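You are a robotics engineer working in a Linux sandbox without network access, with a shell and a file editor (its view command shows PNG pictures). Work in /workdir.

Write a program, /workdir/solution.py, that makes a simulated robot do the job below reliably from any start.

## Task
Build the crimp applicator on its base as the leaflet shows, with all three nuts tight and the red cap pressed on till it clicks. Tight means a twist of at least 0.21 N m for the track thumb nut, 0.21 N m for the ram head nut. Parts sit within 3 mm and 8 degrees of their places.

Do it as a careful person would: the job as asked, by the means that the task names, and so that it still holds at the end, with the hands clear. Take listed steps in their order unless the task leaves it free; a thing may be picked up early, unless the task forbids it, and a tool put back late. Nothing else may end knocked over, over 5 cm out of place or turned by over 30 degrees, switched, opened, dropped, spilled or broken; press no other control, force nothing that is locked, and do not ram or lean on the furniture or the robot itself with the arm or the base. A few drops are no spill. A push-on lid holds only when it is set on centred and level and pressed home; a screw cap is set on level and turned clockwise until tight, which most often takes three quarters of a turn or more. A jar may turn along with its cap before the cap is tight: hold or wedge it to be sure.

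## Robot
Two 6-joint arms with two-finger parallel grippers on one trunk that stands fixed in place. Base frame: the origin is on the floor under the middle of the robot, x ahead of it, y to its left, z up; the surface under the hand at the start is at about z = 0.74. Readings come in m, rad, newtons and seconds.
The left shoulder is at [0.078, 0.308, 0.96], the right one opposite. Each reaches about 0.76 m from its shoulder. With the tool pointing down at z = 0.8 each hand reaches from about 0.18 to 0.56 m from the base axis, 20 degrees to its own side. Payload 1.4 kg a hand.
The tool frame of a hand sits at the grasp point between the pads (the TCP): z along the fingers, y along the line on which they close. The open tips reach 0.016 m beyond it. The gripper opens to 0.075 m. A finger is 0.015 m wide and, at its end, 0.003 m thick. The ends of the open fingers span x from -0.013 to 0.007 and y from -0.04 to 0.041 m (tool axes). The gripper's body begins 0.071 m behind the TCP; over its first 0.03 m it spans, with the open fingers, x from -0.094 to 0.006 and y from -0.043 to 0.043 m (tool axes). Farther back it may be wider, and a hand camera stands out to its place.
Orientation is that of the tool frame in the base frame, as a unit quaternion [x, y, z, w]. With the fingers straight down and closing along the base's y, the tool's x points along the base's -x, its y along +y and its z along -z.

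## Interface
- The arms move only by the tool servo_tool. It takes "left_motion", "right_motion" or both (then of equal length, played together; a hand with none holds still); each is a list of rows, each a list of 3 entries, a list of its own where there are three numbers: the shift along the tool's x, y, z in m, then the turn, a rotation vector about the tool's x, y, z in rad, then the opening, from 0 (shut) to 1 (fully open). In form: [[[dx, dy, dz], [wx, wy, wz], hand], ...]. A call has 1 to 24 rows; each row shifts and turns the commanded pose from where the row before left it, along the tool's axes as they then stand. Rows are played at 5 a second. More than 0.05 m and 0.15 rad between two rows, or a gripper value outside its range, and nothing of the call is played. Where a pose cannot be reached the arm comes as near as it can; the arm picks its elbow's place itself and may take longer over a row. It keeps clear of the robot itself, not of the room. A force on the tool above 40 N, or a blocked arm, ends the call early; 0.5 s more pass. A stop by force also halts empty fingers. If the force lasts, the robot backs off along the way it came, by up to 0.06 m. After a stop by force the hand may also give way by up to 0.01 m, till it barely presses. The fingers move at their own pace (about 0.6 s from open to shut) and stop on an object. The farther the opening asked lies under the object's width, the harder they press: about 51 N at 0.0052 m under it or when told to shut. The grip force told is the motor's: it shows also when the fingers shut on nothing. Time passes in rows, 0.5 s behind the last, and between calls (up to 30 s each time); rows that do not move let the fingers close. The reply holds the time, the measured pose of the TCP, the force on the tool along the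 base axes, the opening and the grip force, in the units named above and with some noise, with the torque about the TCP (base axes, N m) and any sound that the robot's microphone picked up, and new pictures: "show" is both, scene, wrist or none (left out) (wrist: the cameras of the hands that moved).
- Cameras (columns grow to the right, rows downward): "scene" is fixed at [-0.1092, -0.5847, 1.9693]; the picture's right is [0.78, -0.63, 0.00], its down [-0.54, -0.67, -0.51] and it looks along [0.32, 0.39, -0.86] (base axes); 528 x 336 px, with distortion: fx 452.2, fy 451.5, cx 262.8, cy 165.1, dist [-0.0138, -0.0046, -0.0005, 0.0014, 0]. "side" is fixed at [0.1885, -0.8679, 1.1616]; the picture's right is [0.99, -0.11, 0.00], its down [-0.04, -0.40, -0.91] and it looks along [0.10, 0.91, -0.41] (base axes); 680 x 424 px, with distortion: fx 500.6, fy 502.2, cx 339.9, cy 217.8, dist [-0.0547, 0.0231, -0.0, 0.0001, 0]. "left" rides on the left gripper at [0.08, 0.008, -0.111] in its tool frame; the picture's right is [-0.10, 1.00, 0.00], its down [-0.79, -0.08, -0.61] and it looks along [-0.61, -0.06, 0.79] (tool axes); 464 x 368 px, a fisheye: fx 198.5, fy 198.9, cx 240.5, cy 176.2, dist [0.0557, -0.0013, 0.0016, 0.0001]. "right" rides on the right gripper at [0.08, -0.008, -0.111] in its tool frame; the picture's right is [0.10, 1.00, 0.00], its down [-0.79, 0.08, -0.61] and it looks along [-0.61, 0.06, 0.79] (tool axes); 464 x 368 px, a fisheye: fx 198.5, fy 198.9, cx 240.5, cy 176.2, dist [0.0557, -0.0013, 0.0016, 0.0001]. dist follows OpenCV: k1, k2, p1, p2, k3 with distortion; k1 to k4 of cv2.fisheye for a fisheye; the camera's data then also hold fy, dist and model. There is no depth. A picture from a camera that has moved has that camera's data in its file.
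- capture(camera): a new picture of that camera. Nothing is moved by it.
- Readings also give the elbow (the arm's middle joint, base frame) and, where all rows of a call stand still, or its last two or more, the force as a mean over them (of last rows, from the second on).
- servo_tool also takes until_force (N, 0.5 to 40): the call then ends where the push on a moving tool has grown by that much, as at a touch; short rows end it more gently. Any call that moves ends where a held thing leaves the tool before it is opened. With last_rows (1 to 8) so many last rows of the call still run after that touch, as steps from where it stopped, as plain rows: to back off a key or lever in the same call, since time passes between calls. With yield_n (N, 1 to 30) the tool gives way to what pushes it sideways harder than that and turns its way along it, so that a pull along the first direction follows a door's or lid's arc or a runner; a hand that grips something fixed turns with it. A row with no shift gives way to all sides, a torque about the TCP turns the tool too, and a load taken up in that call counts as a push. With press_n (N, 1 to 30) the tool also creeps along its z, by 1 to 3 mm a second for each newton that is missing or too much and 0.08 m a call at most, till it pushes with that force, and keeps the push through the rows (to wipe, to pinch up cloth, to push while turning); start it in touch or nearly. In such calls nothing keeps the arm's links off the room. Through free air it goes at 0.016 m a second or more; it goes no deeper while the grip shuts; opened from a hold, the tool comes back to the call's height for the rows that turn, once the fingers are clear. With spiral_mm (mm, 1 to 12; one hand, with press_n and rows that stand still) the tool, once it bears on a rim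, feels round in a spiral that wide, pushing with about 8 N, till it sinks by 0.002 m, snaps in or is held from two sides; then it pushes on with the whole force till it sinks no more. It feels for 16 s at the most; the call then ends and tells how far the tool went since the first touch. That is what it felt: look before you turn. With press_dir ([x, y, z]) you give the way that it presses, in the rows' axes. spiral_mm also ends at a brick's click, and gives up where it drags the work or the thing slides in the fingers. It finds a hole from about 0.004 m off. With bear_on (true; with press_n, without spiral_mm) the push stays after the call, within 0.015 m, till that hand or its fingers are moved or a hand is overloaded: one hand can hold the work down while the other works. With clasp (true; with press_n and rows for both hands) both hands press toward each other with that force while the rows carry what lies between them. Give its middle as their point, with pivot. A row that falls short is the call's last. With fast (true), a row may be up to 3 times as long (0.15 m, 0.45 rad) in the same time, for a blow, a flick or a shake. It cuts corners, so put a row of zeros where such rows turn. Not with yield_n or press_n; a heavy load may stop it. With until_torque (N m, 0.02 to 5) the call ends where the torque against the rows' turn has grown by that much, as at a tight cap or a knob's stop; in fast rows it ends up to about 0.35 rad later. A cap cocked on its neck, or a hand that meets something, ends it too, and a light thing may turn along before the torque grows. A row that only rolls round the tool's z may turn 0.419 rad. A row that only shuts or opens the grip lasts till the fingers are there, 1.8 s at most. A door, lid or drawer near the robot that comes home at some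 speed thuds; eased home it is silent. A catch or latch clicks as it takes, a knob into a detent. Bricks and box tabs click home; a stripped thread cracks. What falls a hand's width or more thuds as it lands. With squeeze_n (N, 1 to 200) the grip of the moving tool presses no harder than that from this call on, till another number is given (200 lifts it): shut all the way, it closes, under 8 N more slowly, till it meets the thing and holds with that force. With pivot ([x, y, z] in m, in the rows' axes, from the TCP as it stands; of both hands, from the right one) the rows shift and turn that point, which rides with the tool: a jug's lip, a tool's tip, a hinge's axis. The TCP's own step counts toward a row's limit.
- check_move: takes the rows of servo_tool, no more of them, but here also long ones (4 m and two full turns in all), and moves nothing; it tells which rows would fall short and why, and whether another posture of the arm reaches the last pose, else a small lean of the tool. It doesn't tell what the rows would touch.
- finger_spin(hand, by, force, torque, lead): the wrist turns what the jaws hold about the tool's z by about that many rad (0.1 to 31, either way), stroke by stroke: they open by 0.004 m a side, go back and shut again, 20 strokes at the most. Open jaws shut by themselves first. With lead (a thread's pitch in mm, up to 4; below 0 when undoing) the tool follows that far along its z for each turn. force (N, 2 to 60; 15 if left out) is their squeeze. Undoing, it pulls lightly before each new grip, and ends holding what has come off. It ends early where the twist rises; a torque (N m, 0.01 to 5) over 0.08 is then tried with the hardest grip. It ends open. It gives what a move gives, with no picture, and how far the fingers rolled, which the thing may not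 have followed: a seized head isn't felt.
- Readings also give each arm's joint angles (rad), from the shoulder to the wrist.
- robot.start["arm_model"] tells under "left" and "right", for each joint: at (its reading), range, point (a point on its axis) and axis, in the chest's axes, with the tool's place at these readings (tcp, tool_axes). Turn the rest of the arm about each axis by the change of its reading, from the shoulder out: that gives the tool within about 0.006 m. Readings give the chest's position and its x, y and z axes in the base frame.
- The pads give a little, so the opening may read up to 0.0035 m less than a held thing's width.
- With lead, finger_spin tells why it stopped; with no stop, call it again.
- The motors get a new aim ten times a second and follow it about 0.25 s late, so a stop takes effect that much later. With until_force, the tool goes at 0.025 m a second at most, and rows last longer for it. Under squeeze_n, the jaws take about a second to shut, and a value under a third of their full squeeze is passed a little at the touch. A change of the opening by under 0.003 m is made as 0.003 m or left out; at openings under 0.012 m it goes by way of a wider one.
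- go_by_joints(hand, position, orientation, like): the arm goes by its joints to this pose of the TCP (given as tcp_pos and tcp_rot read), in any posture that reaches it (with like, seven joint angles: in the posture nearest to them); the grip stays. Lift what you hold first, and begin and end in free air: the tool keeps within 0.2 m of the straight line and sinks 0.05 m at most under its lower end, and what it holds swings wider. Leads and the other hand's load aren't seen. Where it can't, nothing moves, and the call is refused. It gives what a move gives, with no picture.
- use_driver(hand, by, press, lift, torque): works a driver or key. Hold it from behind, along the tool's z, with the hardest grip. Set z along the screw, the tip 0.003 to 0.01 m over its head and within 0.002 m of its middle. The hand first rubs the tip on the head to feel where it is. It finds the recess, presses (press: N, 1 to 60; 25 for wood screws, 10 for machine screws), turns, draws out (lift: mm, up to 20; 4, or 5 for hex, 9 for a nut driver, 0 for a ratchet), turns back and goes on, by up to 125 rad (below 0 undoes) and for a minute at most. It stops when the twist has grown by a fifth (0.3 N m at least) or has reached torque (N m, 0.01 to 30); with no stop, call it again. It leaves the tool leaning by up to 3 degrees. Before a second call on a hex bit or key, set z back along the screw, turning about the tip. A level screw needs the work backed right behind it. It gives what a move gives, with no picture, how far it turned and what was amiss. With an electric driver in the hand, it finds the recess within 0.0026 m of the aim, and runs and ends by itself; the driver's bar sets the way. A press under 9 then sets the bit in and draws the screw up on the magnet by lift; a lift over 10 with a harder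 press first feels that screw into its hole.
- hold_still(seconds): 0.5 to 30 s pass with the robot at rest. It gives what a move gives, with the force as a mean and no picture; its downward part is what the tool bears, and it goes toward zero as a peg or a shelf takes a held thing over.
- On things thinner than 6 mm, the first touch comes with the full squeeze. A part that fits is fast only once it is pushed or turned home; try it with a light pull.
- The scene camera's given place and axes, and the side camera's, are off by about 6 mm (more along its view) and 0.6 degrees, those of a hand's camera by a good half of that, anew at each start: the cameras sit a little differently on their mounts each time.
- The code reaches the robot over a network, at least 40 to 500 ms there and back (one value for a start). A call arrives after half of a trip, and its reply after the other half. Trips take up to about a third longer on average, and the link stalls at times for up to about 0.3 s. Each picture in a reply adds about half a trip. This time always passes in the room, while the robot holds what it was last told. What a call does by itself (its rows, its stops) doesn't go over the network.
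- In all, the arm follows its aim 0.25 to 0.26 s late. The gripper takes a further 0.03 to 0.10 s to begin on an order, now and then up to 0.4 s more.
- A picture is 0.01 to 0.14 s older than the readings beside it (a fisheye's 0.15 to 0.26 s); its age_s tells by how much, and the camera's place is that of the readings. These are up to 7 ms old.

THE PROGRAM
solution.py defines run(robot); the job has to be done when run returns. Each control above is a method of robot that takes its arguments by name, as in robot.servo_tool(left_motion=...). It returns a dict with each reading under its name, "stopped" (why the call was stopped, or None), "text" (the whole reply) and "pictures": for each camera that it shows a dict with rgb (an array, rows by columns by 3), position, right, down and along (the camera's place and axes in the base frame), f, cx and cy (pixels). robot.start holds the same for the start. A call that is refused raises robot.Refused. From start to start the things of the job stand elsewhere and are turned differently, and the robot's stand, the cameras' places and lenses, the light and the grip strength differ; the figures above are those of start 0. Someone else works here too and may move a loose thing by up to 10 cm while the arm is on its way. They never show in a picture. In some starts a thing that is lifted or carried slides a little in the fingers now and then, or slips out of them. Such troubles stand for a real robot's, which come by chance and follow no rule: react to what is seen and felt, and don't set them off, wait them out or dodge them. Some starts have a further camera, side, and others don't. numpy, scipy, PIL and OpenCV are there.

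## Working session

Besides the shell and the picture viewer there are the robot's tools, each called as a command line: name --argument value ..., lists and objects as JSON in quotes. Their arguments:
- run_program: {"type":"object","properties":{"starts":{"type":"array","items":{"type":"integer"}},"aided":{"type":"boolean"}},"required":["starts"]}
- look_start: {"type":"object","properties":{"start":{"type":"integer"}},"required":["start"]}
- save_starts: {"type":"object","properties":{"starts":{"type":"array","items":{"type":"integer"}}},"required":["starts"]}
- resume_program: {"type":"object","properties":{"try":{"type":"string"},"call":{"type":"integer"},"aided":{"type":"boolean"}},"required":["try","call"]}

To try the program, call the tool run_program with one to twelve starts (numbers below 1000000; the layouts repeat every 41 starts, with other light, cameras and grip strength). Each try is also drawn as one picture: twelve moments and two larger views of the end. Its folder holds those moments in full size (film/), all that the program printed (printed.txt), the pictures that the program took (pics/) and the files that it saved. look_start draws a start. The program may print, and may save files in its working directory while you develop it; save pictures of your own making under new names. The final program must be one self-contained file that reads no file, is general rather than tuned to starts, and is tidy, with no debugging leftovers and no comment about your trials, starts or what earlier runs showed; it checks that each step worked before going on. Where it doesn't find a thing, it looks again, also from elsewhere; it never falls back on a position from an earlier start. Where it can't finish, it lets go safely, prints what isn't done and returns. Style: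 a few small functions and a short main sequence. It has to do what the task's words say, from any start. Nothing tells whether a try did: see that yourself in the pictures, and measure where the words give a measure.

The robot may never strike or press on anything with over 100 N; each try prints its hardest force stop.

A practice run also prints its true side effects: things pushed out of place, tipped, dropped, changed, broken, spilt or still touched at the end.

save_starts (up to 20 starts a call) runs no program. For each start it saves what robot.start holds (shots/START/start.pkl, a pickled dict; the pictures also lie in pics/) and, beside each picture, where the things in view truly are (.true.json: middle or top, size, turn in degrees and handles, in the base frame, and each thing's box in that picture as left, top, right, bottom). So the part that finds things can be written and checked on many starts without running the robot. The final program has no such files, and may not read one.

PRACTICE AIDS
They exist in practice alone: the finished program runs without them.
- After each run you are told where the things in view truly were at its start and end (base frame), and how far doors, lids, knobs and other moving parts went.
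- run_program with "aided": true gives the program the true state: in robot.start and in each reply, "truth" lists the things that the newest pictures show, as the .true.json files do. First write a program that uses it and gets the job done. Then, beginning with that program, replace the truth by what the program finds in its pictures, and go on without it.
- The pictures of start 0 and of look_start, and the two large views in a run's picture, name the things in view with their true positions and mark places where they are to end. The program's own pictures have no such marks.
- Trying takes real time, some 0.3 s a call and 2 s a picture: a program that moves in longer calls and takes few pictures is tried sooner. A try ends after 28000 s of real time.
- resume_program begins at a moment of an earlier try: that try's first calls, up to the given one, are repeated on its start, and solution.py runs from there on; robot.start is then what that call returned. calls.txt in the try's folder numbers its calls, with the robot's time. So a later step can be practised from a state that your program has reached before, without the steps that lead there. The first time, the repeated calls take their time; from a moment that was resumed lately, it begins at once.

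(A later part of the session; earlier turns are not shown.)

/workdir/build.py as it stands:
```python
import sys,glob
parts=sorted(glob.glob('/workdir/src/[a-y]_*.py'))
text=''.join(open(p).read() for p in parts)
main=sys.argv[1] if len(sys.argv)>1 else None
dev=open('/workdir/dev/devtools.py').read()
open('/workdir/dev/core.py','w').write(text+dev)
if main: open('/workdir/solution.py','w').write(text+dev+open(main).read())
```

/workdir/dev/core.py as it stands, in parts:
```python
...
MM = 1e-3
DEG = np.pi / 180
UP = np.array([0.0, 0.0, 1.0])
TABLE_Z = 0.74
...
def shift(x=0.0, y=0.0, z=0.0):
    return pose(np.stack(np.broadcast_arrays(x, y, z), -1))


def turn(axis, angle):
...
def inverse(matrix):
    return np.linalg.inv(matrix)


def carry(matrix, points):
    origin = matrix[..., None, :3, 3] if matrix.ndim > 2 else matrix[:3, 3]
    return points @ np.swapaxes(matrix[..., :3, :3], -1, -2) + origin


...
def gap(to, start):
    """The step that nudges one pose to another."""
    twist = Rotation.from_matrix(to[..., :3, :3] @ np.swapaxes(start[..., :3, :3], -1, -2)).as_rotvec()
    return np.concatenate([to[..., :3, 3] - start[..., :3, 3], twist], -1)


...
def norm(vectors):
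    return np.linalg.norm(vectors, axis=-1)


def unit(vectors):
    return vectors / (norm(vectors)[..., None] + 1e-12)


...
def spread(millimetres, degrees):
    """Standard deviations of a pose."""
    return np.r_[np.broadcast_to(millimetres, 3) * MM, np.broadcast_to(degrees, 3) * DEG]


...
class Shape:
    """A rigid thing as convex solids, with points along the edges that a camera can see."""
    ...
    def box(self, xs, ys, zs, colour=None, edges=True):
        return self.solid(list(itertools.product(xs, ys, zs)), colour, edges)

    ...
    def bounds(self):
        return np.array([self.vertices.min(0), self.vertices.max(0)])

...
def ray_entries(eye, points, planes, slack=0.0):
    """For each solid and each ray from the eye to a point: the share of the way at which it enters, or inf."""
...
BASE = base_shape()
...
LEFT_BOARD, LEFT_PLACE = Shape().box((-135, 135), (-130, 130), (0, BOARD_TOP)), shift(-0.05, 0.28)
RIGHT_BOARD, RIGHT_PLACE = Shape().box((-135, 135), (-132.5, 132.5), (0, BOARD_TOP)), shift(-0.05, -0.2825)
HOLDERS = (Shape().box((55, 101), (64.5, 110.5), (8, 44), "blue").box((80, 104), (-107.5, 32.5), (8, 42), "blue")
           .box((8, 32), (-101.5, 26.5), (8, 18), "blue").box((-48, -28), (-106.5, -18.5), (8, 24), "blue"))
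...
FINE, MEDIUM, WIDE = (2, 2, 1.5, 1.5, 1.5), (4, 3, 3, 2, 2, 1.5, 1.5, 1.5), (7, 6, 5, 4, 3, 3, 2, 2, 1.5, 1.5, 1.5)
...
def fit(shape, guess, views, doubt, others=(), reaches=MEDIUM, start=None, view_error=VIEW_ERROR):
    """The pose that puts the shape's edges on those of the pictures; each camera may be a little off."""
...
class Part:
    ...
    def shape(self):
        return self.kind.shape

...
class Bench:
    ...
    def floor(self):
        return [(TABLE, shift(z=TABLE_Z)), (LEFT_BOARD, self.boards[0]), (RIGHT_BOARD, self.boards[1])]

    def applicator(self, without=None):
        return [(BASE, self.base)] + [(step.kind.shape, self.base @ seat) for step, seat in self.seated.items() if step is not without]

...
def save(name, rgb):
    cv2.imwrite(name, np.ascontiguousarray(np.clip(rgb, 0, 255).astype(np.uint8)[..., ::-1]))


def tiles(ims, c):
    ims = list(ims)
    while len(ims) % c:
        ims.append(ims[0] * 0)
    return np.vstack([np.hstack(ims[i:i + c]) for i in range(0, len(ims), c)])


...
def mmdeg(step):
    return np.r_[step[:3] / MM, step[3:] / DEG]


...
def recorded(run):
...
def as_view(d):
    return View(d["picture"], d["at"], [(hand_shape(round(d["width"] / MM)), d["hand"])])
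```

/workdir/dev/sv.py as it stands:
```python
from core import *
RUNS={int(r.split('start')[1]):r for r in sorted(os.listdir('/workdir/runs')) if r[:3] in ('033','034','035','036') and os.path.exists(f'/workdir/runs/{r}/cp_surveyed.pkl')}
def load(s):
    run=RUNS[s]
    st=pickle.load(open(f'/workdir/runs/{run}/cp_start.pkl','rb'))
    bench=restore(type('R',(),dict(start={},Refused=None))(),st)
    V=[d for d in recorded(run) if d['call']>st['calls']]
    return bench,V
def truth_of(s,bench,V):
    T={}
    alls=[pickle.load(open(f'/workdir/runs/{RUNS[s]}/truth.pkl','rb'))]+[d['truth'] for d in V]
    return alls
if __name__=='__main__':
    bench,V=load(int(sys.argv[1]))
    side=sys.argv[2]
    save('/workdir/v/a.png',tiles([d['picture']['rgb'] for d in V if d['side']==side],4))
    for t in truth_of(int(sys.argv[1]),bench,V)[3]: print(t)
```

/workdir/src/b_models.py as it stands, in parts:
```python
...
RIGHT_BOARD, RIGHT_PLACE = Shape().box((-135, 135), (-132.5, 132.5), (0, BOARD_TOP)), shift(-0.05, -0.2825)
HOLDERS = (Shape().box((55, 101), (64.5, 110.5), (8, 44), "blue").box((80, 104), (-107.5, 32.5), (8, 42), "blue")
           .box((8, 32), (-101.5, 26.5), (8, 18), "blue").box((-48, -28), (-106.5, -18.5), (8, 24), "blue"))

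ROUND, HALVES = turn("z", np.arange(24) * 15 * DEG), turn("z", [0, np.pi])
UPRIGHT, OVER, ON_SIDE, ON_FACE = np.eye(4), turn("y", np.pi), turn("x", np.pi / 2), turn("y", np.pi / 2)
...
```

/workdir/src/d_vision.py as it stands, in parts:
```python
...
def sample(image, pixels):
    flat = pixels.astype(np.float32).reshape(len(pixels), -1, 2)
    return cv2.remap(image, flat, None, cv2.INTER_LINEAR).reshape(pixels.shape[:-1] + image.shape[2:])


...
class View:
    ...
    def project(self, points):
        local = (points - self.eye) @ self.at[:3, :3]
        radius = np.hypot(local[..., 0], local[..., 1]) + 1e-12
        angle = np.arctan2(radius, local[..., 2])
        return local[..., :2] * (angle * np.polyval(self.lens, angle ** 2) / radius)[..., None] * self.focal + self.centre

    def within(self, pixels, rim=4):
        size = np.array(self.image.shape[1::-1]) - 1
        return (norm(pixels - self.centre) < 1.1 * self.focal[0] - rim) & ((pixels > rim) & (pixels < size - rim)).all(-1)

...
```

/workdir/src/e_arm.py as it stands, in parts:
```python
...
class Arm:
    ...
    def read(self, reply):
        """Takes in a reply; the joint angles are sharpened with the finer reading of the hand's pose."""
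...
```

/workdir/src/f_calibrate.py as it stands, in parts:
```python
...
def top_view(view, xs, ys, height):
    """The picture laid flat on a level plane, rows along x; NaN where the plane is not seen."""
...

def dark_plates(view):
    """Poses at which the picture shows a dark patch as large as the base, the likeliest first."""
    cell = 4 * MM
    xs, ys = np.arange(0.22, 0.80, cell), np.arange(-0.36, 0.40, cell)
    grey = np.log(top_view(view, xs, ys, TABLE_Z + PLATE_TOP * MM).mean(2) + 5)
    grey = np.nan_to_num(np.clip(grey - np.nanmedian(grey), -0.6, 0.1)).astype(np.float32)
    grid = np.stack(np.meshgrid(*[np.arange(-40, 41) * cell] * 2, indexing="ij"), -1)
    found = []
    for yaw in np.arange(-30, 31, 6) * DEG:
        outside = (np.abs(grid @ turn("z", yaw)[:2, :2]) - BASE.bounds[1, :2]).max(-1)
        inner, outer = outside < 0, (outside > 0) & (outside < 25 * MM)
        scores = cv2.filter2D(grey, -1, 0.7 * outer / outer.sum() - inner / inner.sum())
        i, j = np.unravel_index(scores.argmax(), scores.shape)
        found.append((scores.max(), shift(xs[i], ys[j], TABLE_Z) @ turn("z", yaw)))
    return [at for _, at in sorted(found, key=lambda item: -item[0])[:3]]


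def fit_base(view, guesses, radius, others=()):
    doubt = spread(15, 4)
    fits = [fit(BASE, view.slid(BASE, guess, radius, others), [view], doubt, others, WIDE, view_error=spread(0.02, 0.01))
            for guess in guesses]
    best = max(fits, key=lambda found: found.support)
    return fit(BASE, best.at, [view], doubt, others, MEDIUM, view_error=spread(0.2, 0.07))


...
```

View /workdir/v/a.png

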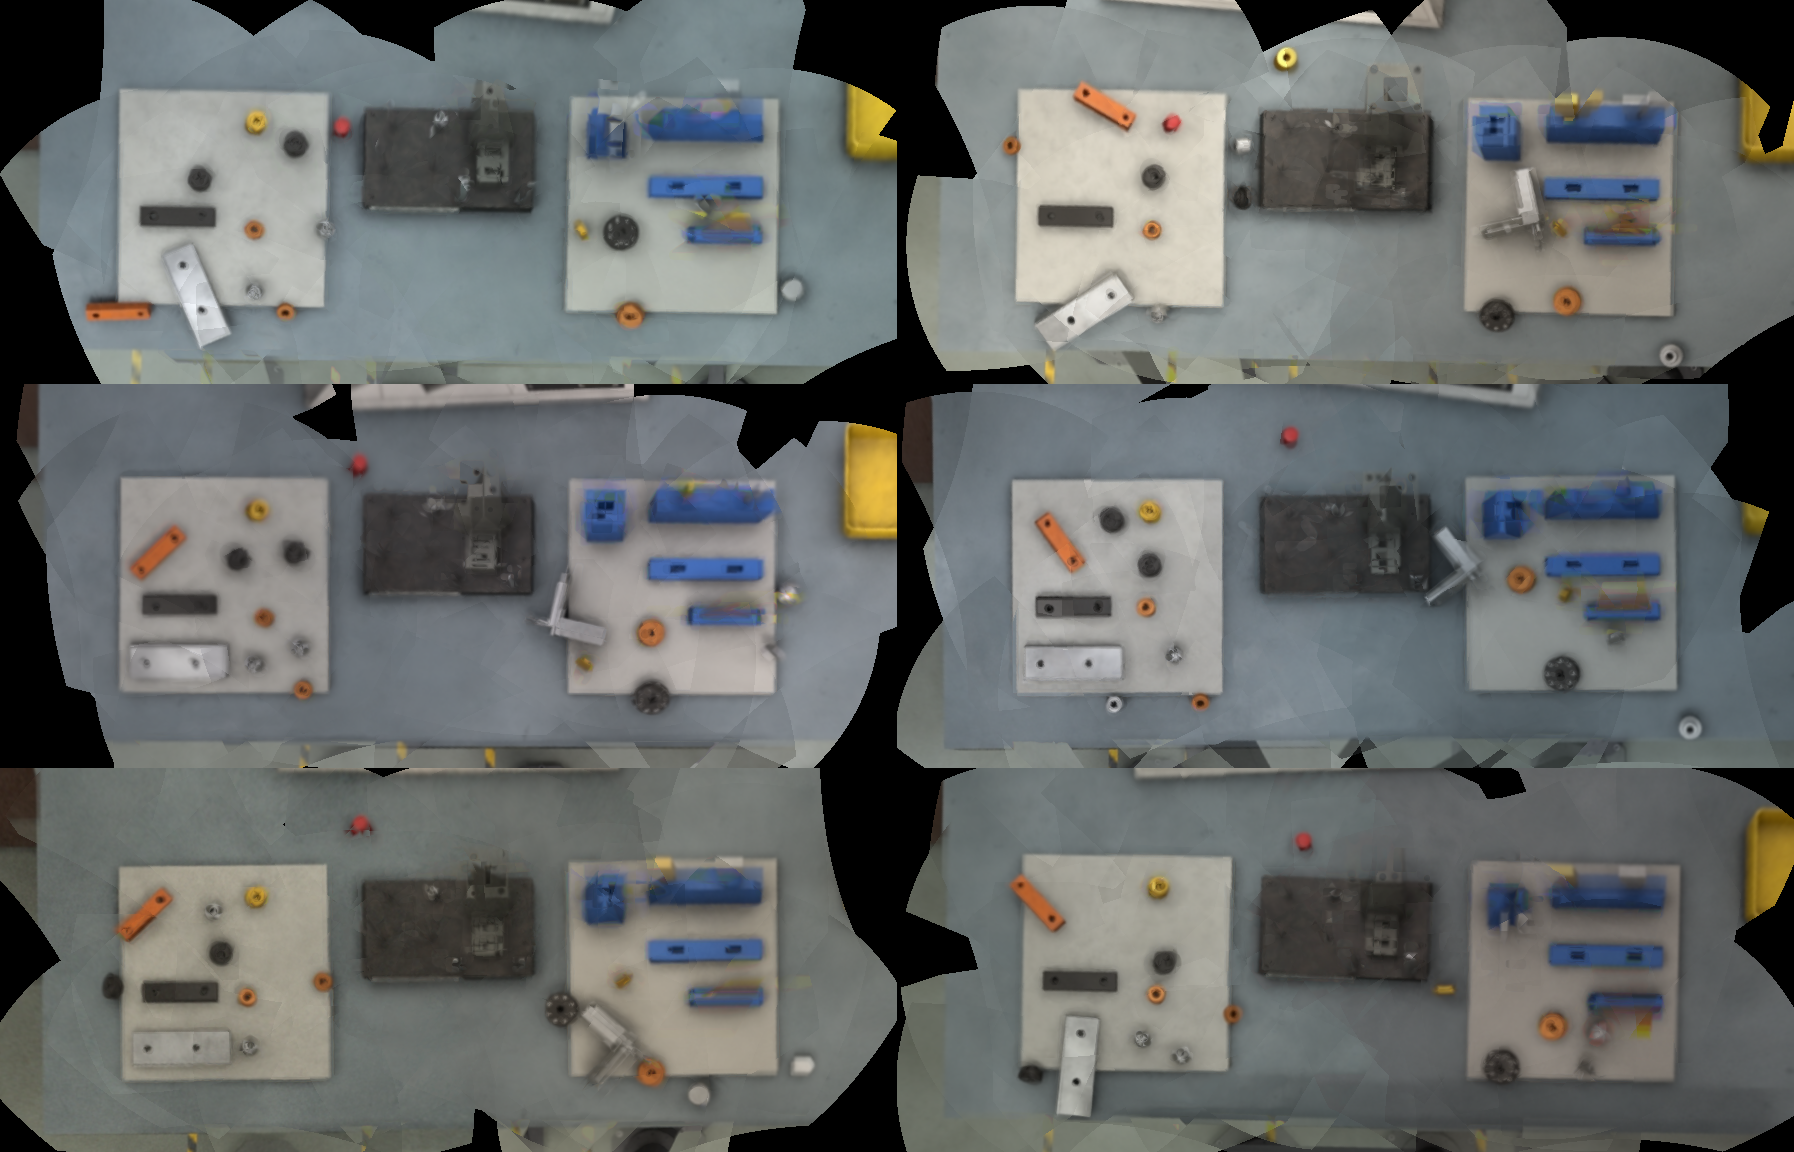

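```bash
cd /workdir && python - <<'E'
p='src/f_calibrate.py'
s=open(p).read()
old=s[s.index('def dark_plates'):s.index('def fit_base')]
new='''def patches(views, shape, contrast, low, high):
    """Poses at which the pictures show a dark or bright patch as large as the shape, the likeliest first."""
    cell = 4 * MM
    xs, ys = (np.arange(a, b, cell) for a, b in zip(low, high))
    greys = np.array([np.log(top_view(view, xs, ys, TABLE_Z + shape.corners[0][:, 2].max()).mean(2) + 5) for view in views])
    grey = np.nansum(greys, 0) / np.maximum(np.isfinite(greys).sum(0), 1)
    grey = np.where(grey > 0, np.clip(contrast * (grey - np.median(grey[grey > 0])), -0.2, 0.5), 0).astype(np.float32)
    grid = np.stack(np.meshgrid(*[np.arange(-55, 56) * cell] * 2, indexing="ij"), -1)
    found = []
    for yaw in np.arange(-30, 31, 3) * DEG:
        outside = (np.abs(grid @ turn("z", yaw)[:2, :2]) - shape.bounds[1, :2]).max(-1)
        inner, outer = (outside < 0) & (outside > -50 * MM), (outside > 0) & (outside < 25 * MM)
        scores = cv2.filter2D(grey, -1, inner / inner.sum() - 0.7 * outer / outer.sum(), borderType=cv2.BORDER_CONSTANT)
        i, j = np.unravel_index(scores.argmax(), scores.shape)
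        found.append((scores.max(), shift(xs[i], ys[j], TABLE_Z) @ turn("z", yaw)))
    return [at for _, at in sorted(found, key=lambda item: -item[0])[:3]]


'''
s=s.replace(old,new).replace('dark_plates(view)','patches([view], BASE, -1, (0.22, -0.36), (0.8, 0.4))')
open(p,'w').write(s)
E
cat > src/h_finding.py <<'E'


# ---------------------------------------------------------------- finding the boards and the loose parts

SURVEY_ERROR = spread(1.2, 0.4)


def find_board(views, board, usual, others):
    low, high = usual[:2, 3] - 0.27, usual[:2, 3] + 0.27
    fits = [fit(board, guess, views, spread((8, 8, 0.1), (0.05, 0.05, 3)), others, WIDE, view_error=SURVEY_ERROR)
            for guess in patches(views, board, 1, low, high)]
    return max(fits, key=lambda found: found.support)
E
python build.py; cd dev; cat > t14.py <<'E'
from sv import *
for s in RUNS:
    b,V=load(s)
    t=time.time(); out=[]
    for i,(side,board) in enumerate((('left',LEFT_BOARD),('right',RIGHT_BOARD))):
        views=[as_view(d) for d in V if d['side']==side]
        f=find_board(views,board,b.boards[i],[(BASE,b.base),(HOLDERS,b.boards[1])])
        out.append('%.2f %d %s'%(f.support,f.count,mmdeg(gap(f.at,b.boards[i]))[[0,1,5]]))
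        per=[mmdeg(gap(fit(board,f.at,[v],spread((3,3,1),(.3,.3,.6)),[(BASE,b.base)],MEDIUM,view_error=spread(.01,.01)).at,f.at)) for v in views]
        out.append('rms %s max %.1f'%(np.sqrt(np.mean(np.square(per),0))[[0,1,2,5]],np.abs(per)[:,:2].max()))
    print(s,*out,'%.1f'%(time.time()-t))
E
python t14.py
```

```text
0 0.63 720 [-1.57  0.5   0.16] rms [0.73 0.86 0.49 0.17] max 1.5 0.58 646 [ 1.2  -0.06  0.09] rms [1.22 2.25 2.1  0.16] max 4.3 0.9
1 0.64 735 [-2.94 -0.64 -0.07] rms [1.28 1.38 0.9  0.12] max 2.6 0.41 720 [-60.76   1.45   0.46] rms [2.21 1.87 2.07 0.43] max 4.5 0.9
2 0.67 687 [-1.41 -0.03  0.19] rms [0.87 1.08 0.67 0.2 ] max 1.7 0.38 525 [-63.5   -0.64   0.  ] rms [1.87 0.83 1.87 0.27] max 3.7 1.0
11 0.69 754 [  0.06 -11.61   2.23] rms [0.66 0.75 0.38 0.13] max 1.4 0.54 684 [ 22.52 -11.33   2.18] rms [1.75 2.76 2.39 0.17] max 5.1 0.9
13 0.72 584 [-0.25  0.28  0.12] rms [0.28 0.93 0.31 0.19] max 1.7 0.41 637 [-62.23   0.46   0.3 ] rms [3.82 1.32 1.68 0.22] max 7.8 0.8
17 0.70 688 [-0.26  5.01 -0.25] rms [0.54 0.81 0.78 0.11] max 1.6 0.36 604 [-56.95   0.12   0.06] rms [3.67 1.9  1.99 0.37] max 6.7 0.9
23 0.68 715 [-1.03 -0.58  0.02] rms [0.98 1.27 1.   0.07] max 2.7 0.35 611 [-60.26   0.94   0.17] rms [3.86 1.98 2.01 0.14] max 6.3 0.9
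26 0.70 787 [-1.73  0.12  0.09] rms [0.75 0.69 1.11 0.16] max 1.2 0.14 538 [-58.34  -7.91   4.56] rms [1.73 1.6  0.3  0.37] max 3.9 0.9
30 0.70 719 [-0.83  1.22  0.08] rms [0.92 0.59 0.59 0.11] max 1.3 0.45 649 [ 2.53 -0.24  0.22] rms [2.16 1.89 2.03 0.25] max 4.5 0.9
33 0.71 650 [-1.03  0.3   0.06] rms [0.55 0.42 0.34 0.06] max 1.0 0.49 500 [-62.17   3.69  -0.08] rms [4.23 2.12 2.24 0.62] max 7.5 0.8
37 0.57 716 [-0.75  1.88 -0.07] rms [0.56 1.55 0.56 0.15] max 2.9 0.58 700 [ 0.03 -0.38  0.14] rms [0.36 2.06 1.22 0.17] max 4.6 0.8
4 0.69 655 [-2.62 -5.3   1.03] rms [0.66 1.08 0.41 0.14] max 1.9 0.52 634 [ 8.06 -5.85  1.16] rms [1.33 1.71 1.34 0.29] max 2.9 0.9
7 0.66 716 [-1.93  2.16 -0.12] rms [1.79 1.8  1.08 0.2 ] max 4.0 0.44 580 [-63.67   2.56   0.08] rms [1.6  2.83 1.58 0.13] max 4.5 0.9
8 0.78 766 [-1.56  0.37  0.01] rms [0.92 0.74 0.47 0.13] max 1.6 0.10 317 [-161.66 -145.1    13.03] rms [0.28 1.47 0.13 0.33] max 2.9 0.8
9 0.70 763 [-0.6   1.3   0.13] rms [0.67 0.85 0.65 0.15] max 1.6 0.42 664 [-63.61   1.53  -0.02] rms [1.34 1.91 2.24 0.12] max 2.7 0.9
```

```bash
cd /workdir && sed -i 's/inner, outer = (outside < 0) & (outside > -50 \* MM), (outside > 0) & (outside < 25 \* MM)/inner, outer = (outside < 0) \& (outside > -18 * MM), (outside > 0) \& (outside < 18 * MM)/; s/inner \/ inner.sum() - 0.7 \* outer \/ outer.sum()/inner \/ inner.sum() - 0.9 * outer \/ outer.sum()/; s/, -0.2, 0.5), 0)/, -0.3, 0.5), 0)/' src/f_calibrate.py && python build.py && cd dev && python t14.py; cat > t15.py <<'E'
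from sv import *
for s in RUNS:
    run=RUNS[s]; b,_=load(s)
    V=[d for d in recorded(run)][:22]
    out=[]
    for d in V[::3]:
        v=as_view(d)
        g=patches([v], BASE, -1, (0.22, -0.36), (0.8, 0.4))
        out.append(norm(gap(g[0],b.base)[:2])/MM)
    print(s,np.array(out).round())
E
python t15.py
```

```text
0 0.63 720 [-1.57  0.5   0.16] rms [0.73 0.86 0.49 0.17] max 1.5 0.58 645 [ 1.19 -0.03  0.09] rms [1.21 2.23 2.1  0.16] max 4.2 0.9
1 0.64 735 [-2.94 -0.64 -0.07] rms [1.28 1.38 0.9  0.12] max 2.6 0.52 716 [ 1.57 -1.26  0.05] rms [2.25 2.69 2.6  0.31] max 3.9 0.8
2 0.67 687 [-1.41 -0.06  0.19] rms [0.86 1.07 0.67 0.2 ] max 1.6 0.38 525 [-63.63   0.13  -0.04] rms [1.8  1.01 1.86 0.29] max 3.3 0.8
11 0.69 754 [  0.   -11.58   2.23] rms [0.64 0.75 0.39 0.14] max 1.5 0.54 683 [ 22.42 -11.37   2.15] rms [1.73 2.76 2.39 0.18] max 5.1 0.8
13 0.72 584 [-0.25  0.28  0.12] rms [0.28 0.93 0.31 0.19] max 1.7 0.41 637 [-62.23   0.46   0.3 ] rms [3.82 1.32 1.68 0.22] max 7.8 0.8
17 0.69 688 [-0.46  5.05 -0.24] rms [0.43 0.8  0.76 0.08] max 1.5 0.38 615 [-60.55   1.49  -0.11] rms [3.32 2.19 2.   0.3 ] max 5.1 0.8
23 0.67 715 [-1.13 -0.61  0.03] rms [0.94 1.28 1.   0.07] max 2.7 0.49 658 [-0.34  0.4   0.22] rms [1.28 2.44 1.88 0.17] max 4.1 0.9
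26 0.70 787 [-1.73  0.12  0.09] rms [0.75 0.69 1.11 0.16] max 1.2 0.50 549 [1.15 0.   0.12] rms [2.12 2.18 1.2  0.13] max 4.6 0.9
30 0.69 719 [-1.01  1.2   0.06] rms [0.8  0.59 0.58 0.09] max 1.1 0.47 647 [ 2.8  -0.15  0.22] rms [2.33 1.86 2.02 0.25] max 4.4 0.9
33 0.71 650 [-1.03  0.3   0.06] rms [0.55 0.42 0.34 0.06] max 1.0 0.49 500 [-62.17   3.69  -0.08] rms [4.23 2.12 2.24 0.62] max 7.5 0.8
37 0.57 716 [-0.68  1.89 -0.11] rms [0.52 1.56 0.56 0.15] max 2.9 0.58 700 [ 0.03 -0.38  0.14] rms [0.36 2.06 1.22 0.17] max 4.6 0.9
4 0.69 655 [-2.62 -5.3   1.03] rms [0.66 1.08 0.41 0.14] max 1.9 0.52 634 [ 8.07 -5.86  1.19] rms [1.33 1.72 1.34 0.3 ] max 2.9 0.8
7 0.65 715 [-1.73  1.71  0.05] rms [1.81 2.13 1.09 0.2 ] max 4.2 0.44 580 [-63.67   2.56   0.08] rms [1.6  2.83 1.58 0.13] max 4.5 0.8
8 0.78 766 [-1.56  0.37  0.01] rms [0.92 0.74 0.47 0.13] max 1.6 0.44 577 [-58.41   1.94   0.24] rms [3.19 2.51 1.37 0.21] max 4.3 0.9
9 0.69 762 [-0.61  1.35  0.15] rms [0.63 0.84 0.65 0.17] max 1.5 0.42 665 [-63.57   1.59  -0.01] rms [1.27 1.93 2.27 0.11] max 2.6 0.9
0 [21. 16. 10. 14. 12. 33.  3. 65.]
1 [26.  6. 10. 34.  7.  3.  3. 55.]
2 [ 52.  21.   9.  14.  19.  24.   3. 261.]
11 [ 11.   3.  45.   6. 331.   9.  19. 274.]
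13 [  9.   2.   6.  23.   9. 256.  34.  20.]
17 [ 72. 324.  49.  92.  11.   8.  13.  86.]
23 [ 17.  41.   5. 309.  15.  26.   1.  35.]
26 [ 5.  8. 22. 23. 15. 18. 39. 90.]
30 [ 50.  25.  18. 318.  17.  55.  30.   2.]
33 [18. 39. 25. 36. 18. 43. 26. 52.]
37 [ 40.  17.  10.  12.   8. 268. 237.  28.]
4 [ 33. 304.  34.  18.  36.  20.  35. 271.]
7 [ 34.  14. 105.  97.  89.  20.   6.  25.]
8 [ 28. 295.  10.  37.  11.  16.   1.  44.]
9 [ 33.   9.   8. 315.  36.  32.  28. 101.]
```

```bash
cd /workdir && python - <<'E'
p='src/f_calibrate.py'
s=open(p).read()
old=s[s.index('def patches'):s.index('def fit_base')]
new='''def patches(views, shape, contrast, low, high):
    """Poses at which the pictures show a dark or bright patch like the shape's plate, the likeliest first."""
    cell = 4 * MM
    xs, ys = (np.arange(a, b, cell) for a, b in zip(low, high))
    greys = np.array([np.log(top_view(view, xs, ys, TABLE_Z + shape.corners[0][:, 2].max())[..., 0] + 5) for view in views])
    grey = np.nansum(greys, 0) / np.maximum(np.isfinite(greys).sum(0), 1)
    grey = np.where(grey > 0, np.clip(contrast * (grey - np.median(grey[grey > 0])), -0.1, 0.6), 0).astype(np.float32)
    grid = np.stack(np.meshgrid(*[np.arange(-55, 56) * cell] * 2, indexing="ij"), -1)
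    found = []
    for yaw in np.arange(-30, 31, 3) * DEG:
        local = grid @ turn("z", yaw)[:2, :2]
        outside = [np.maximum(local - each.max(0)[:2], each.min(0)[:2] - local).max(-1) for each in shape.corners]
        inner = (outside[0] < 0) & np.all([each > 8 * MM for each in outside[1:]], 0)
        outer = (outside[0] > 0) & (outside[0] < 25 * MM)
        scores = cv2.filter2D(grey, -1, inner / inner.sum() - 0.7 * outer / outer.sum(), borderType=cv2.BORDER_CONSTANT)
        i, j = np.unravel_index(scores.argmax(), scores.shape)
        found.append((scores.max(), shift(xs[i], ys[j], TABLE_Z) @ turn("z", yaw)))
    return [at for _, at in sorted(found, key=lambda item: -item[0])[:3]]


'''
s=s.replace(old,new)
open(p,'w').write(s)
p='src/b_models.py'
s=open(p).read()
old=s[s.index('HOLDERS = ('):s.index('ROUND, HALVES')]
new='''

def with_holders(shape):
    return (shape.box((55, 101), (64.5, 110.5), (8, 44), "blue").box((80, 104), (-107.5, 32.5), (8, 42), "blue")
            .box((8, 32), (-101.5, 26.5), (8, 18), "blue").box((-48, -28), (-106.5, -18.5), (8, 24), "blue"))


HOLDERS, RACK = with_holders(Shape()), with_holders(Shape().box(*RIGHT_BOARD.bounds.T / MM))

'''
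s=s.replace(old,new)
open(p,'w').write(s)
E
python build.py && cd dev && sed -i "s/('right',RIGHT_BOARD)/('right',RACK)/; s/,(HOLDERS,b.boards\[1\])\]/]/" t14.py && python t14.py; sed -i 's/V\[::3\]/(V[0],V[10],V[11],V[20])/' t15.py; python t15.py
```

```text
0 0.63 720 [-1.57  0.46  0.16] rms [0.73 0.87 0.49 0.17] max 1.6 0.47 2709 [ 0.72  0.19 -0.14] rms [1.27 0.96 0.65 0.15] max 2.8 1.1
1 0.64 735 [-2.95 -0.65 -0.06] rms [1.28 1.38 0.9  0.13] max 2.6 0.49 3172 [ 0.61 -1.22 -0.29] rms [1.26 1.1  0.92 0.1 ] max 2.3 1.2
2 0.67 688 [-1.53 -0.04  0.16] rms [0.83 1.07 0.67 0.2 ] max 1.6 0.40 2508 [-1.68 -0.62 -0.22] rms [1.6  0.73 0.58 0.3 ] max 2.8 1.0
11 0.69 754 [  0.   -11.58   2.23] rms [0.64 0.75 0.39 0.14] max 1.5 0.55 2980 [ 22.1  -12.82   2.1 ] rms [0.67 0.99 0.45 0.17] max 1.4 1.1
13 0.72 584 [-0.25  0.28  0.12] rms [0.28 0.93 0.31 0.19] max 1.7 0.50 2955 [ 0.04 -0.31 -0.19] rms [0.81 1.5  0.7  0.09] max 3.0 1.1
17 0.69 688 [-0.46  5.05 -0.24] rms [0.43 0.8  0.76 0.08] max 1.5 0.44 2958 [ 0.7  -1.78 -0.18] rms [0.36 1.05 0.71 0.18] max 1.7 1.2
23 0.67 715 [-1.12 -0.67  0.03] rms [0.95 1.31 1.   0.07] max 2.8 0.44 2727 [ 0.11  0.06 -0.  ] rms [1.15 1.   0.63 0.13] max 1.6 1.2
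26 0.71 787 [-1.71  0.1   0.1 ] rms [0.74 0.69 1.11 0.17] max 1.2 0.48 2895 [-0.04 -0.82 -0.15] rms [0.68 1.05 0.57 0.14] max 2.1 1.2
30 0.69 719 [-1.01  1.2   0.06] rms [0.8  0.59 0.58 0.09] max 1.1 0.39 2706 [-0.09 -0.85  0.18] rms [0.66 1.05 1.01 0.09] max 1.8 1.2
33 0.71 650 [-1.03  0.3   0.06] rms [0.55 0.42 0.34 0.06] max 1.0 0.51 2642 [-0.81  0.92 -0.21] rms [0.73 1.47 0.41 0.14] max 2.4 1.1
37 0.57 716 [-0.76  1.94 -0.1 ] rms [0.57 1.58 0.56 0.15] max 2.9 0.47 2884 [ 0.16 -1.11 -0.11] rms [0.33 0.81 0.66 0.19] max 1.7 1.3
4 0.69 654 [-2.63 -5.3   1.05] rms [0.67 1.08 0.41 0.14] max 1.9 0.38 2661 [ 7.74 -6.96  0.94] rms [1.18 0.85 0.36 0.19] max 2.8 1.3
7 0.65 715 [-1.73  1.71  0.05] rms [1.81 2.13 1.09 0.2 ] max 4.2 0.38 2595 [-0.44  0.97 -0.09] rms [1.01 1.29 0.33 0.39] max 2.8 1.3
8 0.78 766 [-1.56  0.37  0.01] rms [0.92 0.74 0.47 0.13] max 1.6 0.48 2827 [-0.07 -0.95 -0.09] rms [0.59 0.9  0.76 0.18] max 1.8 1.3
9 0.69 762 [-0.77  1.46  0.08] rms [0.39 0.81 0.65 0.17] max 1.0 0.45 3019 [-0.27 -1.06  0.01] rms [0.45 1.25 0.8  0.21] max 2.3 1.3
0 [24. 10.  8.  4.]
1 [ 26. 293.   9.   3.]
2 [44. 32.  6. 16.]
11 [ 16.  13. 298.  10.]
13 [  7. 350. 299.   2.]
17 [80. 18. 87.  2.]
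23 [ 18.   7. 316.   1.]
26 [14. 20.  6.  5.]
30 [50. 60.  4. 21.]
33 [273. 334.   6. 273.]
37 [40. 41. 12.  1.]
4 [249.  15.  22.   2.]
7 [41. 30. 97. 16.]
8 [33. 13. 13.  6.]
9 [ 30. 104.   2.  19.]
```

```bash
cd /workdir && python - <<'E'
p='src/f_calibrate.py'
s=open(p).read()
s=s.replace('''def patches(views, shape, contrast, low, high):
    """Poses at which the pictures show a dark or bright patch like the shape's plate, the likeliest first."""''','''def patches(views, shape, tint, low, high):
    """Poses at which the pictures show a patch of the tint like the shape's plate, the likeliest first."""''')
s=s.replace('''    greys = np.array([np.log(top_view(view, xs, ys, TABLE_Z + shape.corners[0][:, 2].max())[..., 0] + 5) for view in views])
    grey = np.nansum(greys, 0) / np.maximum(np.isfinite(greys).sum(0), 1)
    grey = np.where(grey > 0, np.clip(contrast * (grey - np.median(grey[grey > 0])), -0.1, 0.6), 0).astype(np.float32)
''','''    greys = np.log(np.array([top_view(view, xs, ys, TABLE_Z + shape.corners[0][:, 2].max()) for view in views]) + 5) @ tint
    counts = np.isfinite(greys).sum(0)
    grey = np.nansum(greys, 0) / np.maximum(counts, 1)
    grey = np.where(counts, np.clip(grey - np.median(grey[counts > 0]), -0.1, 0.6), 0).astype(np.float32)
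''')
s=s.replace('patches([view], BASE, -1,','patches([view], BASE, (0, 0, -1),')
open(p,'w').write(s)
E
sed -i 's/patches(views, board, 1, low, high)/patches(views, board, (1, 0, 0), low, high)/' src/h_finding.py; python build.py; cd dev; cat > t15.py <<'E'
from sv import *
for s in RUNS:
    run=RUNS[s]; b,_=load(s)
    V=[d for d in recorded(run)][:23]
    out=[]
    for d in V:
        if abs(d['hand'][2,3]-0.95)<0.03 and abs(abs(d['hand'][1,3])-0.07)<0.04 and abs(d['hand'][0,3]-0.39)<0.04:
            v=as_view(d)
            g=patches([v], BASE, (0,0,-1), (0.22, -0.36), (0.8, 0.4))
            f=fit_base(v,g,14)
            out.append('%.2f/%.0f'%(f.support,norm(gap(g[0],f.at)[:2])/MM))
    print(s,*out)
E
python t15.py
```

```text
0 0.47/1 0.51/4 0.49/1 0.48/6 0.51/3 0.47/4
1 0.33/6 0.46/12 0.53/4 0.50/2 0.53/2 0.53/3 0.53/3 0.32/2
2 0.46/20 0.37/23 0.48/16
11 0.48/8 0.18/4 0.57/13 0.56/19 0.49/10
13 0.50/8 0.46/10 0.14/19 0.18/2 0.51/4
17 0.46/4 0.38/6 0.49/3
23 0.43/7 0.42/1 0.14/15 0.21/23 0.38/2 0.18/8 0.44/2
26 0.31/9 0.18/12 0.32/2 0.34/60 0.39/6 0.41/2 0.32/5
30 0.24/27 0.11/35 0.38/17 0.37/20
33 0.53/16 0.16/4 0.55/18
37 0.43/11 0.46/12 0.42/0
4 0.49/9 0.33/10 0.16/31 0.48/3
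7 0.44/11 0.53/2 0.42/27 0.42/12 0.43/18
8 0.49/3 0.57/4 0.44/8 0.43/4 0.46/6
9 0.37/19 0.19/31 0.40/20
```

```bash
cd /workdir && sed -i 's/key=lambda item: -item\[0\])\[:3\]\]/key=lambda item: -item[0])[:6]]/' src/f_calibrate.py && python build.py && cd dev && sed -i 's/fit_base(v,g,14)/fit_base(v,g,22)/' t15.py && time python t15.py
```

```text
0 0.47/1 0.51/4 0.49/1 0.48/6 0.51/3 0.47/4
1 0.33/6 0.46/12 0.53/4 0.50/2 0.53/2 0.53/3 0.53/3 0.32/2
2 0.46/20 0.37/23 0.48/16
11 0.48/8 0.20/27 0.57/13 0.56/19 0.49/10
13 0.50/8 0.46/10 0.44/8 0.50/8 0.51/4
17 0.46/4 0.38/6 0.49/3
23 0.43/7 0.42/1 0.13/30 0.44/310 0.38/2 0.37/14 0.44/2
26 0.31/9 0.36/22 0.32/2 0.34/60 0.39/6 0.41/2 0.32/5
30 0.38/27 0.13/70 0.38/17 0.37/20
33 0.53/16 0.20/48 0.55/18
37 0.43/11 0.46/12 0.42/0
4 0.49/9 0.33/10 0.16/31 0.48/3
7 0.44/11 0.53/2 0.42/27 0.42/12 0.43/18
8 0.49/3 0.57/4 0.44/8 0.43/4 0.46/6
9 0.37/19 0.47/19 0.40/20
real	0m52.132s
user	1m0.207s
sys	0m0.987s
```

```bash
cd /workdir && python - <<'E'
p='src/d_vision.py'
s=open(p).read()
old='''    def within(self, pixels, rim=4):'''
new='''    def rays(self, pixels):
        offsets, angles = (pixels - self.centre) / self.focal, np.linspace(0, 1.6, 200)
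        angle = np.interp(norm(offsets), angles * np.polyval(self.lens, angles ** 2), angles)[..., None]
        return np.concatenate([unit(offsets) * np.sin(angle), np.cos(angle)], -1) @ self.at[:3, :3].T

    def depths(self, things):
        """For each pixel, how far it is to the nearest of the things or riders; 0 outside the picture."""
        pixels = np.dstack(np.meshgrid(*[np.arange(0.5, size, 2) for size in self.image.shape[1::-1]]))
        rays, depths = self.rays(pixels), self.within(pixels) * np.float32(1)
        for shape, at in [*things, *self.riders]:
            for planes, corners in zip(shape.planes @ inverse(at), shape.corners):
                ways = unit(carry(at, corners) - self.eye)
                middle = unit(ways.mean(0))
                some = rays @ middle > (ways @ middle).min() - 0.02
                entries = ray_entries(self.eye, self.eye + rays[some], planes[None], -1.5 * MM)[0]
                depths[some] = np.minimum(depths[some], entries)
        return cv2.erode(cv2.resize(depths, None, fx=2, fy=2, interpolation=cv2.INTER_NEAREST), np.ones((3, 3)))

    def within(self, pixels, rim=4):'''
s=s.replace(old,new)
open(p,'w').write(s)
E
python build.py; cd dev; cat > t16.py <<'E'
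from sv import *
# colour statistics, relative to the table and boards
import collections
stats=collections.defaultdict(list)
names={'pivot bush':(8,12,'gold'),'drag washer':(7.5,8,'orange'),'track spacer':(7,16,'spacer'),'insulation dial':(10,10,'orange'),'wire dial':(9,10,'black'),'strip guide':(5,8,'black'),'feed track':(8,8,'track'),'feed lever':(5,10,'orange')}
for s in RUNS:
    b,V=load(s)
    T=pickle.load(open(f'/workdir/runs/{RUNS[s]}/truth.pkl','rb'))
    tb=T[0]; M=b.base@inverse(shift(*tb['centre'][:2],TABLE_Z)@turn('z',(tb['yaw']+90)*DEG))
    row=[]
    for d in V:
        v=as_view(d); D=v.depths([(BASE,b.base),(HOLDERS,b.boards[1])])
        def col(P):
            px=v.project(P)[None]; ok=(sample(D,px)[0]>norm(P-v.eye))&(norm(P-v.eye)<0.4)
            return np.log(sample(v.image,px)[0][ok]+3)
        g=np.stack(np.meshgrid(np.arange(-.12,.121,.01),np.arange(-.12,.121,.01),[0.008]),-1).reshape(-1,3)
        B=np.vstack([col(carry(at,g)) for at in b.boards])
        g=np.stack(np.meshgrid(np.arange(-.22,.15,.01),np.arange(-.13,.131,.01),[0.0]),-1).reshape(-1,3)
        Tb=col(carry(b.base,g))
        if len(B)<50: continue
        ref=np.median(B,0)
        row.append(np.exp(ref).round())
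        f=lambda c: np.c_[c[:,0]-c[:,1],c[:,2]-c[:,1],c[:,1]]
        if len(Tb)>50: stats['table'].append(np.median(f(Tb-ref),0)[None])
        stats['board'].append(f(B-ref)[::20])
        for t in T:
            if t['name'] in names and t['tilt']==0:
                r,h,c=names[t['name']]
                a=np.arange(12)*np.pi/6
                P=carry(M,np.array([*t['centre'][:2],t['foot_top_z'][0]+h*MM])+r*MM*np.c_[np.cos(a),np.sin(a),0*a])
                C=col(P)
                if len(C)>6: stats[c].append(np.median(f(C-ref),0)[None])
    print(s,row[0],row[3],row[-4],row[-1])
for k,v in stats.items():
    v=np.vstack(v); print(k,len(v),*np.percentile(v,[5,25,50,75,95],axis=0).T)
E
python t16.py
```

```text
0 [159. 155. 150.] [160. 156. 151.] [148. 143. 137.] [136. 130. 126.]
1 [171. 164. 154.] [194. 186. 174.] [171. 169. 161.] [166. 161. 154.]
2 [191. 180. 165.] [201. 190. 173.] [166. 154. 140.] [191. 176. 159.]
11 [190. 182. 172.] [195. 189. 177.] [154. 147. 143.] [146. 140. 134.]
13 [218. 207. 182.] [216. 203. 179.] [232. 227. 204.] [184. 180. 166.]
17 [165. 163. 161.] [184. 182. 179.] [122. 126. 126.] [143. 149. 147.]
23 [164. 158. 143.] [166. 161. 144.] [154. 147. 132.] [157. 149. 136.]
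26 [144. 141. 137.] [147. 143. 141.] [171. 164. 163.] [168. 161. 156.]
30 [147. 153. 151.] [152. 157. 155.] [150. 146. 139.] [174. 170. 163.]
33 [223. 217. 201.] [219. 213. 198.] [156. 148. 137.] [142. 133. 122.]
37 [156. 152. 145.] [144. 140. 133.] [161. 151. 143.] [148. 140. 131.]
4 [157. 155. 145.] [167. 165. 154.] [125. 116. 111.] [137. 128. 121.]
7 [192. 181. 162.] [211. 200. 179.] [216. 203. 180.] [210. 194. 171.]
8 [180. 181. 171.] [157. 158. 151.] [160. 153. 141.] [156. 150. 138.]
9 [173. 175. 172.] [171. 174. 169.] [160. 166. 158.] [168. 174. 166.]
table 161 [-0.1  -0.09 -0.09 -0.08 -0.08] [0.05 0.06 0.07 0.07 0.08] [-0.37 -0.31 -0.24 -0.18 -0.09]
board 4069 [-0.02 -0.01 -0.    0.    0.11] [-0.14 -0.01 -0.    0.01  0.03] [-0.63 -0.12  0.    0.05  0.15]
spacer 110 [-0.03 -0.02 -0.01 -0.01 -0.  ] [0.02 0.03 0.03 0.04 0.05] [-0.2  -0.12 -0.04  0.09  0.26]
orange 243 [0.3  0.38 0.41 0.47 0.59] [-0.62 -0.54 -0.47 -0.42 -0.32] [-0.56 -0.47 -0.39 -0.24 -0.07]
track 68 [-0.05 -0.02 -0.01 -0.01  0.  ] [0.02 0.03 0.04 0.04 0.1 ] [-0.21 -0.09  0.07  0.27  0.39]
black 127 [0.   0.01 0.02 0.03 0.04] [-0.03 -0.01 -0.    0.01  0.01] [-1.12 -1.02 -0.91 -0.79 -0.54]
gold 78 [0.08 0.17 0.19 0.21 0.23] [-0.92 -0.82 -0.74 -0.69 -0.53] [-0.35 -0.17  0.03  0.1   0.21]
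```

```bash
cd /workdir && cat > src/h_finding.py <<'E'


# ---------------------------------------------------------------- finding the boards and the loose parts

SURVEY_ERROR = spread(1.2, 0.4)
CELL, LAYER, LAYERS = 1.6 * MM, 3 * MM, 15
# Colours beside the boards', as logarithms of red to green, blue to green and green; and how far they stray.
SHADES = np.array([(1, -1, 0), (0, -1, 1), (0, 1, 0)], np.float32).T
TABLE_SHADE = np.array([-0.09, 0.07, -0.24])
COLOURS = {"gold": ((0.19, -0.8, -0.1), (0.1, 0.35, 0.8)), "orange": ((0.44, -0.48, -0.4), (0.15, 0.2, 0.7)),
           "red": ((0.95, 0.05, -0.9), (0.35, 0.18, 0.7)), "black": ((0.02, 0, -1.1), (0.07, 0.07, 0.42)),
           "silver": ((-0.013, 0.04, 0), (0.03, 0.022, 0.55))}


def find_board(views, board, usual, others):
    low, high = usual[:2, 3] - 0.27, usual[:2, 3] + 0.27
    fits = [fit(board, guess, views, spread((8, 8, 0.1), (0.05, 0.05, 3)), others, WIDE, view_error=SURVEY_ERROR)
            for guess in patches(views, board, (1, 0, 0), low, high)[:3]]
    return max(fits, key=lambda found: found.support)


def floor_heights(bench, points):
    """How high over the table the boards and the base's plate are under these points."""
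    heights = np.zeros(points.shape[:-1])
    for shape, at in bench.floor()[1:] + [(BASE, bench.base)]:
        inside = (np.abs(carry(inverse(at), points)[..., :2]) < shape.bounds[1, :2]).all(-1)
        heights[inside] = shape.corners[0][:, 2].max()
    return heights


def colour_maps(bench, view, depths):
    """For each pixel, how like each of the colours it is; table and boards give the white balance."""
    shades = np.log(cv2.GaussianBlur(view.image, (0, 0), 0.7) + 3) @ SHADES
    spots = carry(bench.first_base, np.mgrid[-0.21:0.15:0.008, -0.44:0.44:0.008, 0:1].reshape(3, -1).T)
    heights = floor_heights(bench, spots)
    spots[:, 2] += heights
    pixels, distances = view.project(spots)[None], norm(spots - view.eye)
    seen = (sample(depths, pixels)[0] > distances) & (distances < 0.3 + distances.min()) & (heights < 10 * MM)
    cast = sample(shades, pixels)[0][seen] - (heights[seen, None] == 0) * TABLE_SHADE
    shades -= np.median(cast, 0) if len(cast) else 0
    return np.dstack([np.exp(-0.5 * norm((shades - mean) / stray) ** 3) for mean, stray in COLOURS.values()]).astype(np.float32)


class Volume:
    """What the views agree on at each point over a piece of the table: level edges and colours."""

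    def __init__(self, bench, views, low, high):
        self.origin = np.array([*low, TABLE_Z])
        self.grid = self.origin + np.mgrid[0:high[0] - low[0]:CELL, 0:high[1] - low[1]:CELL, 0:1][..., 0].transpose(1, 2, 0)
        size = (LAYERS, *self.grid.shape[:2])
        self.edges, self.weights = np.zeros(size, np.complex64), np.full(size, 0.25, np.float32)
        self.colours = np.zeros((*size, len(COLOURS)), np.float32)
        for view in views:
            self.add(bench, view)
        self.edges /= self.weights
        self.colours /= self.weights[..., None]

    def add(self, bench, view):
        depths = view.depths(bench.applicator() + [(HOLDERS, bench.boards[1])])
        colours = colour_maps(bench, view, depths)
        window = tuple(slice(*np.clip(np.array([-0.3, 0.3]) + middle, 0, None) // CELL) for middle in (view.eye - self.origin)[:2])
        window = tuple(slice(int(each.start), int(each.stop)) for each in window)
        for layer in range(LAYERS if self.grid[window].size else 0):
            points = (self.grid[window] + layer * LAYER * UP).astype(np.float32)
            pixels, distances = view.project(points), norm(points - view.eye)
            weights = cv2.erode((sample(depths, pixels) > distances) * np.minimum(0.3 / distances, 1.3) ** 3, np.ones((3, 3)))
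            flat = sample(view.image, pixels)
            slopes = (cv2.Sobel(flat, -1, 0, 1) + 1j * cv2.Sobel(flat, -1, 1, 0)) / 8
            strength = norm(slopes) + 1e-3
            self.edges[layer][window] -= weights * (slopes ** 2).sum(-1) / (strength * (strength + 6))
            self.colours[layer][window] += weights[..., None] * sample(colours, pixels)
            self.weights[layer][window] += weights
E
python build.py; cd dev; cat > t17.py <<'E'
from sv import *
s=int(sys.argv[1])
b,V=load(s)
views=[as_view(d) for d in V]
b.boards=[find_board([v for v,d in zip(views,V) if d['side']==side],sh,at,[(BASE,b.base)]).at for side,sh,at in zip(('left','right'),(LEFT_BOARD,RACK),b.boards)]
t=time.time()
vol=Volume(b,views,b.base[:2,3]+(-0.28,-0.54),b.base[:2,3]+(0.18,0.52))
print(time.time()-t)
ims=[]
for k in (3,6,8):
    e=vol.edges[k]
    hsv=np.dstack([(np.angle(e)/np.pi*90)%180,np.full(e.shape,200),np.clip(np.abs(e)*400,0,255)]).astype(np.uint8)
    ims.append(cv2.cvtColor(hsv,cv2.COLOR_HSV2RGB)[::-1,::-1])
    ims.append((vol.colours[k]@np.array([(255,220,0),(255,120,0),(255,0,0),(0,80,255),(255,255,255)]))[::-1,::-1])
save('/workdir/v/a.png',cv2.resize(tiles(ims,2).astype(np.float32),None,fx=1.4,fy=1.4))
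E
python t17.py 26
```

```text
3.8284947872161865
```

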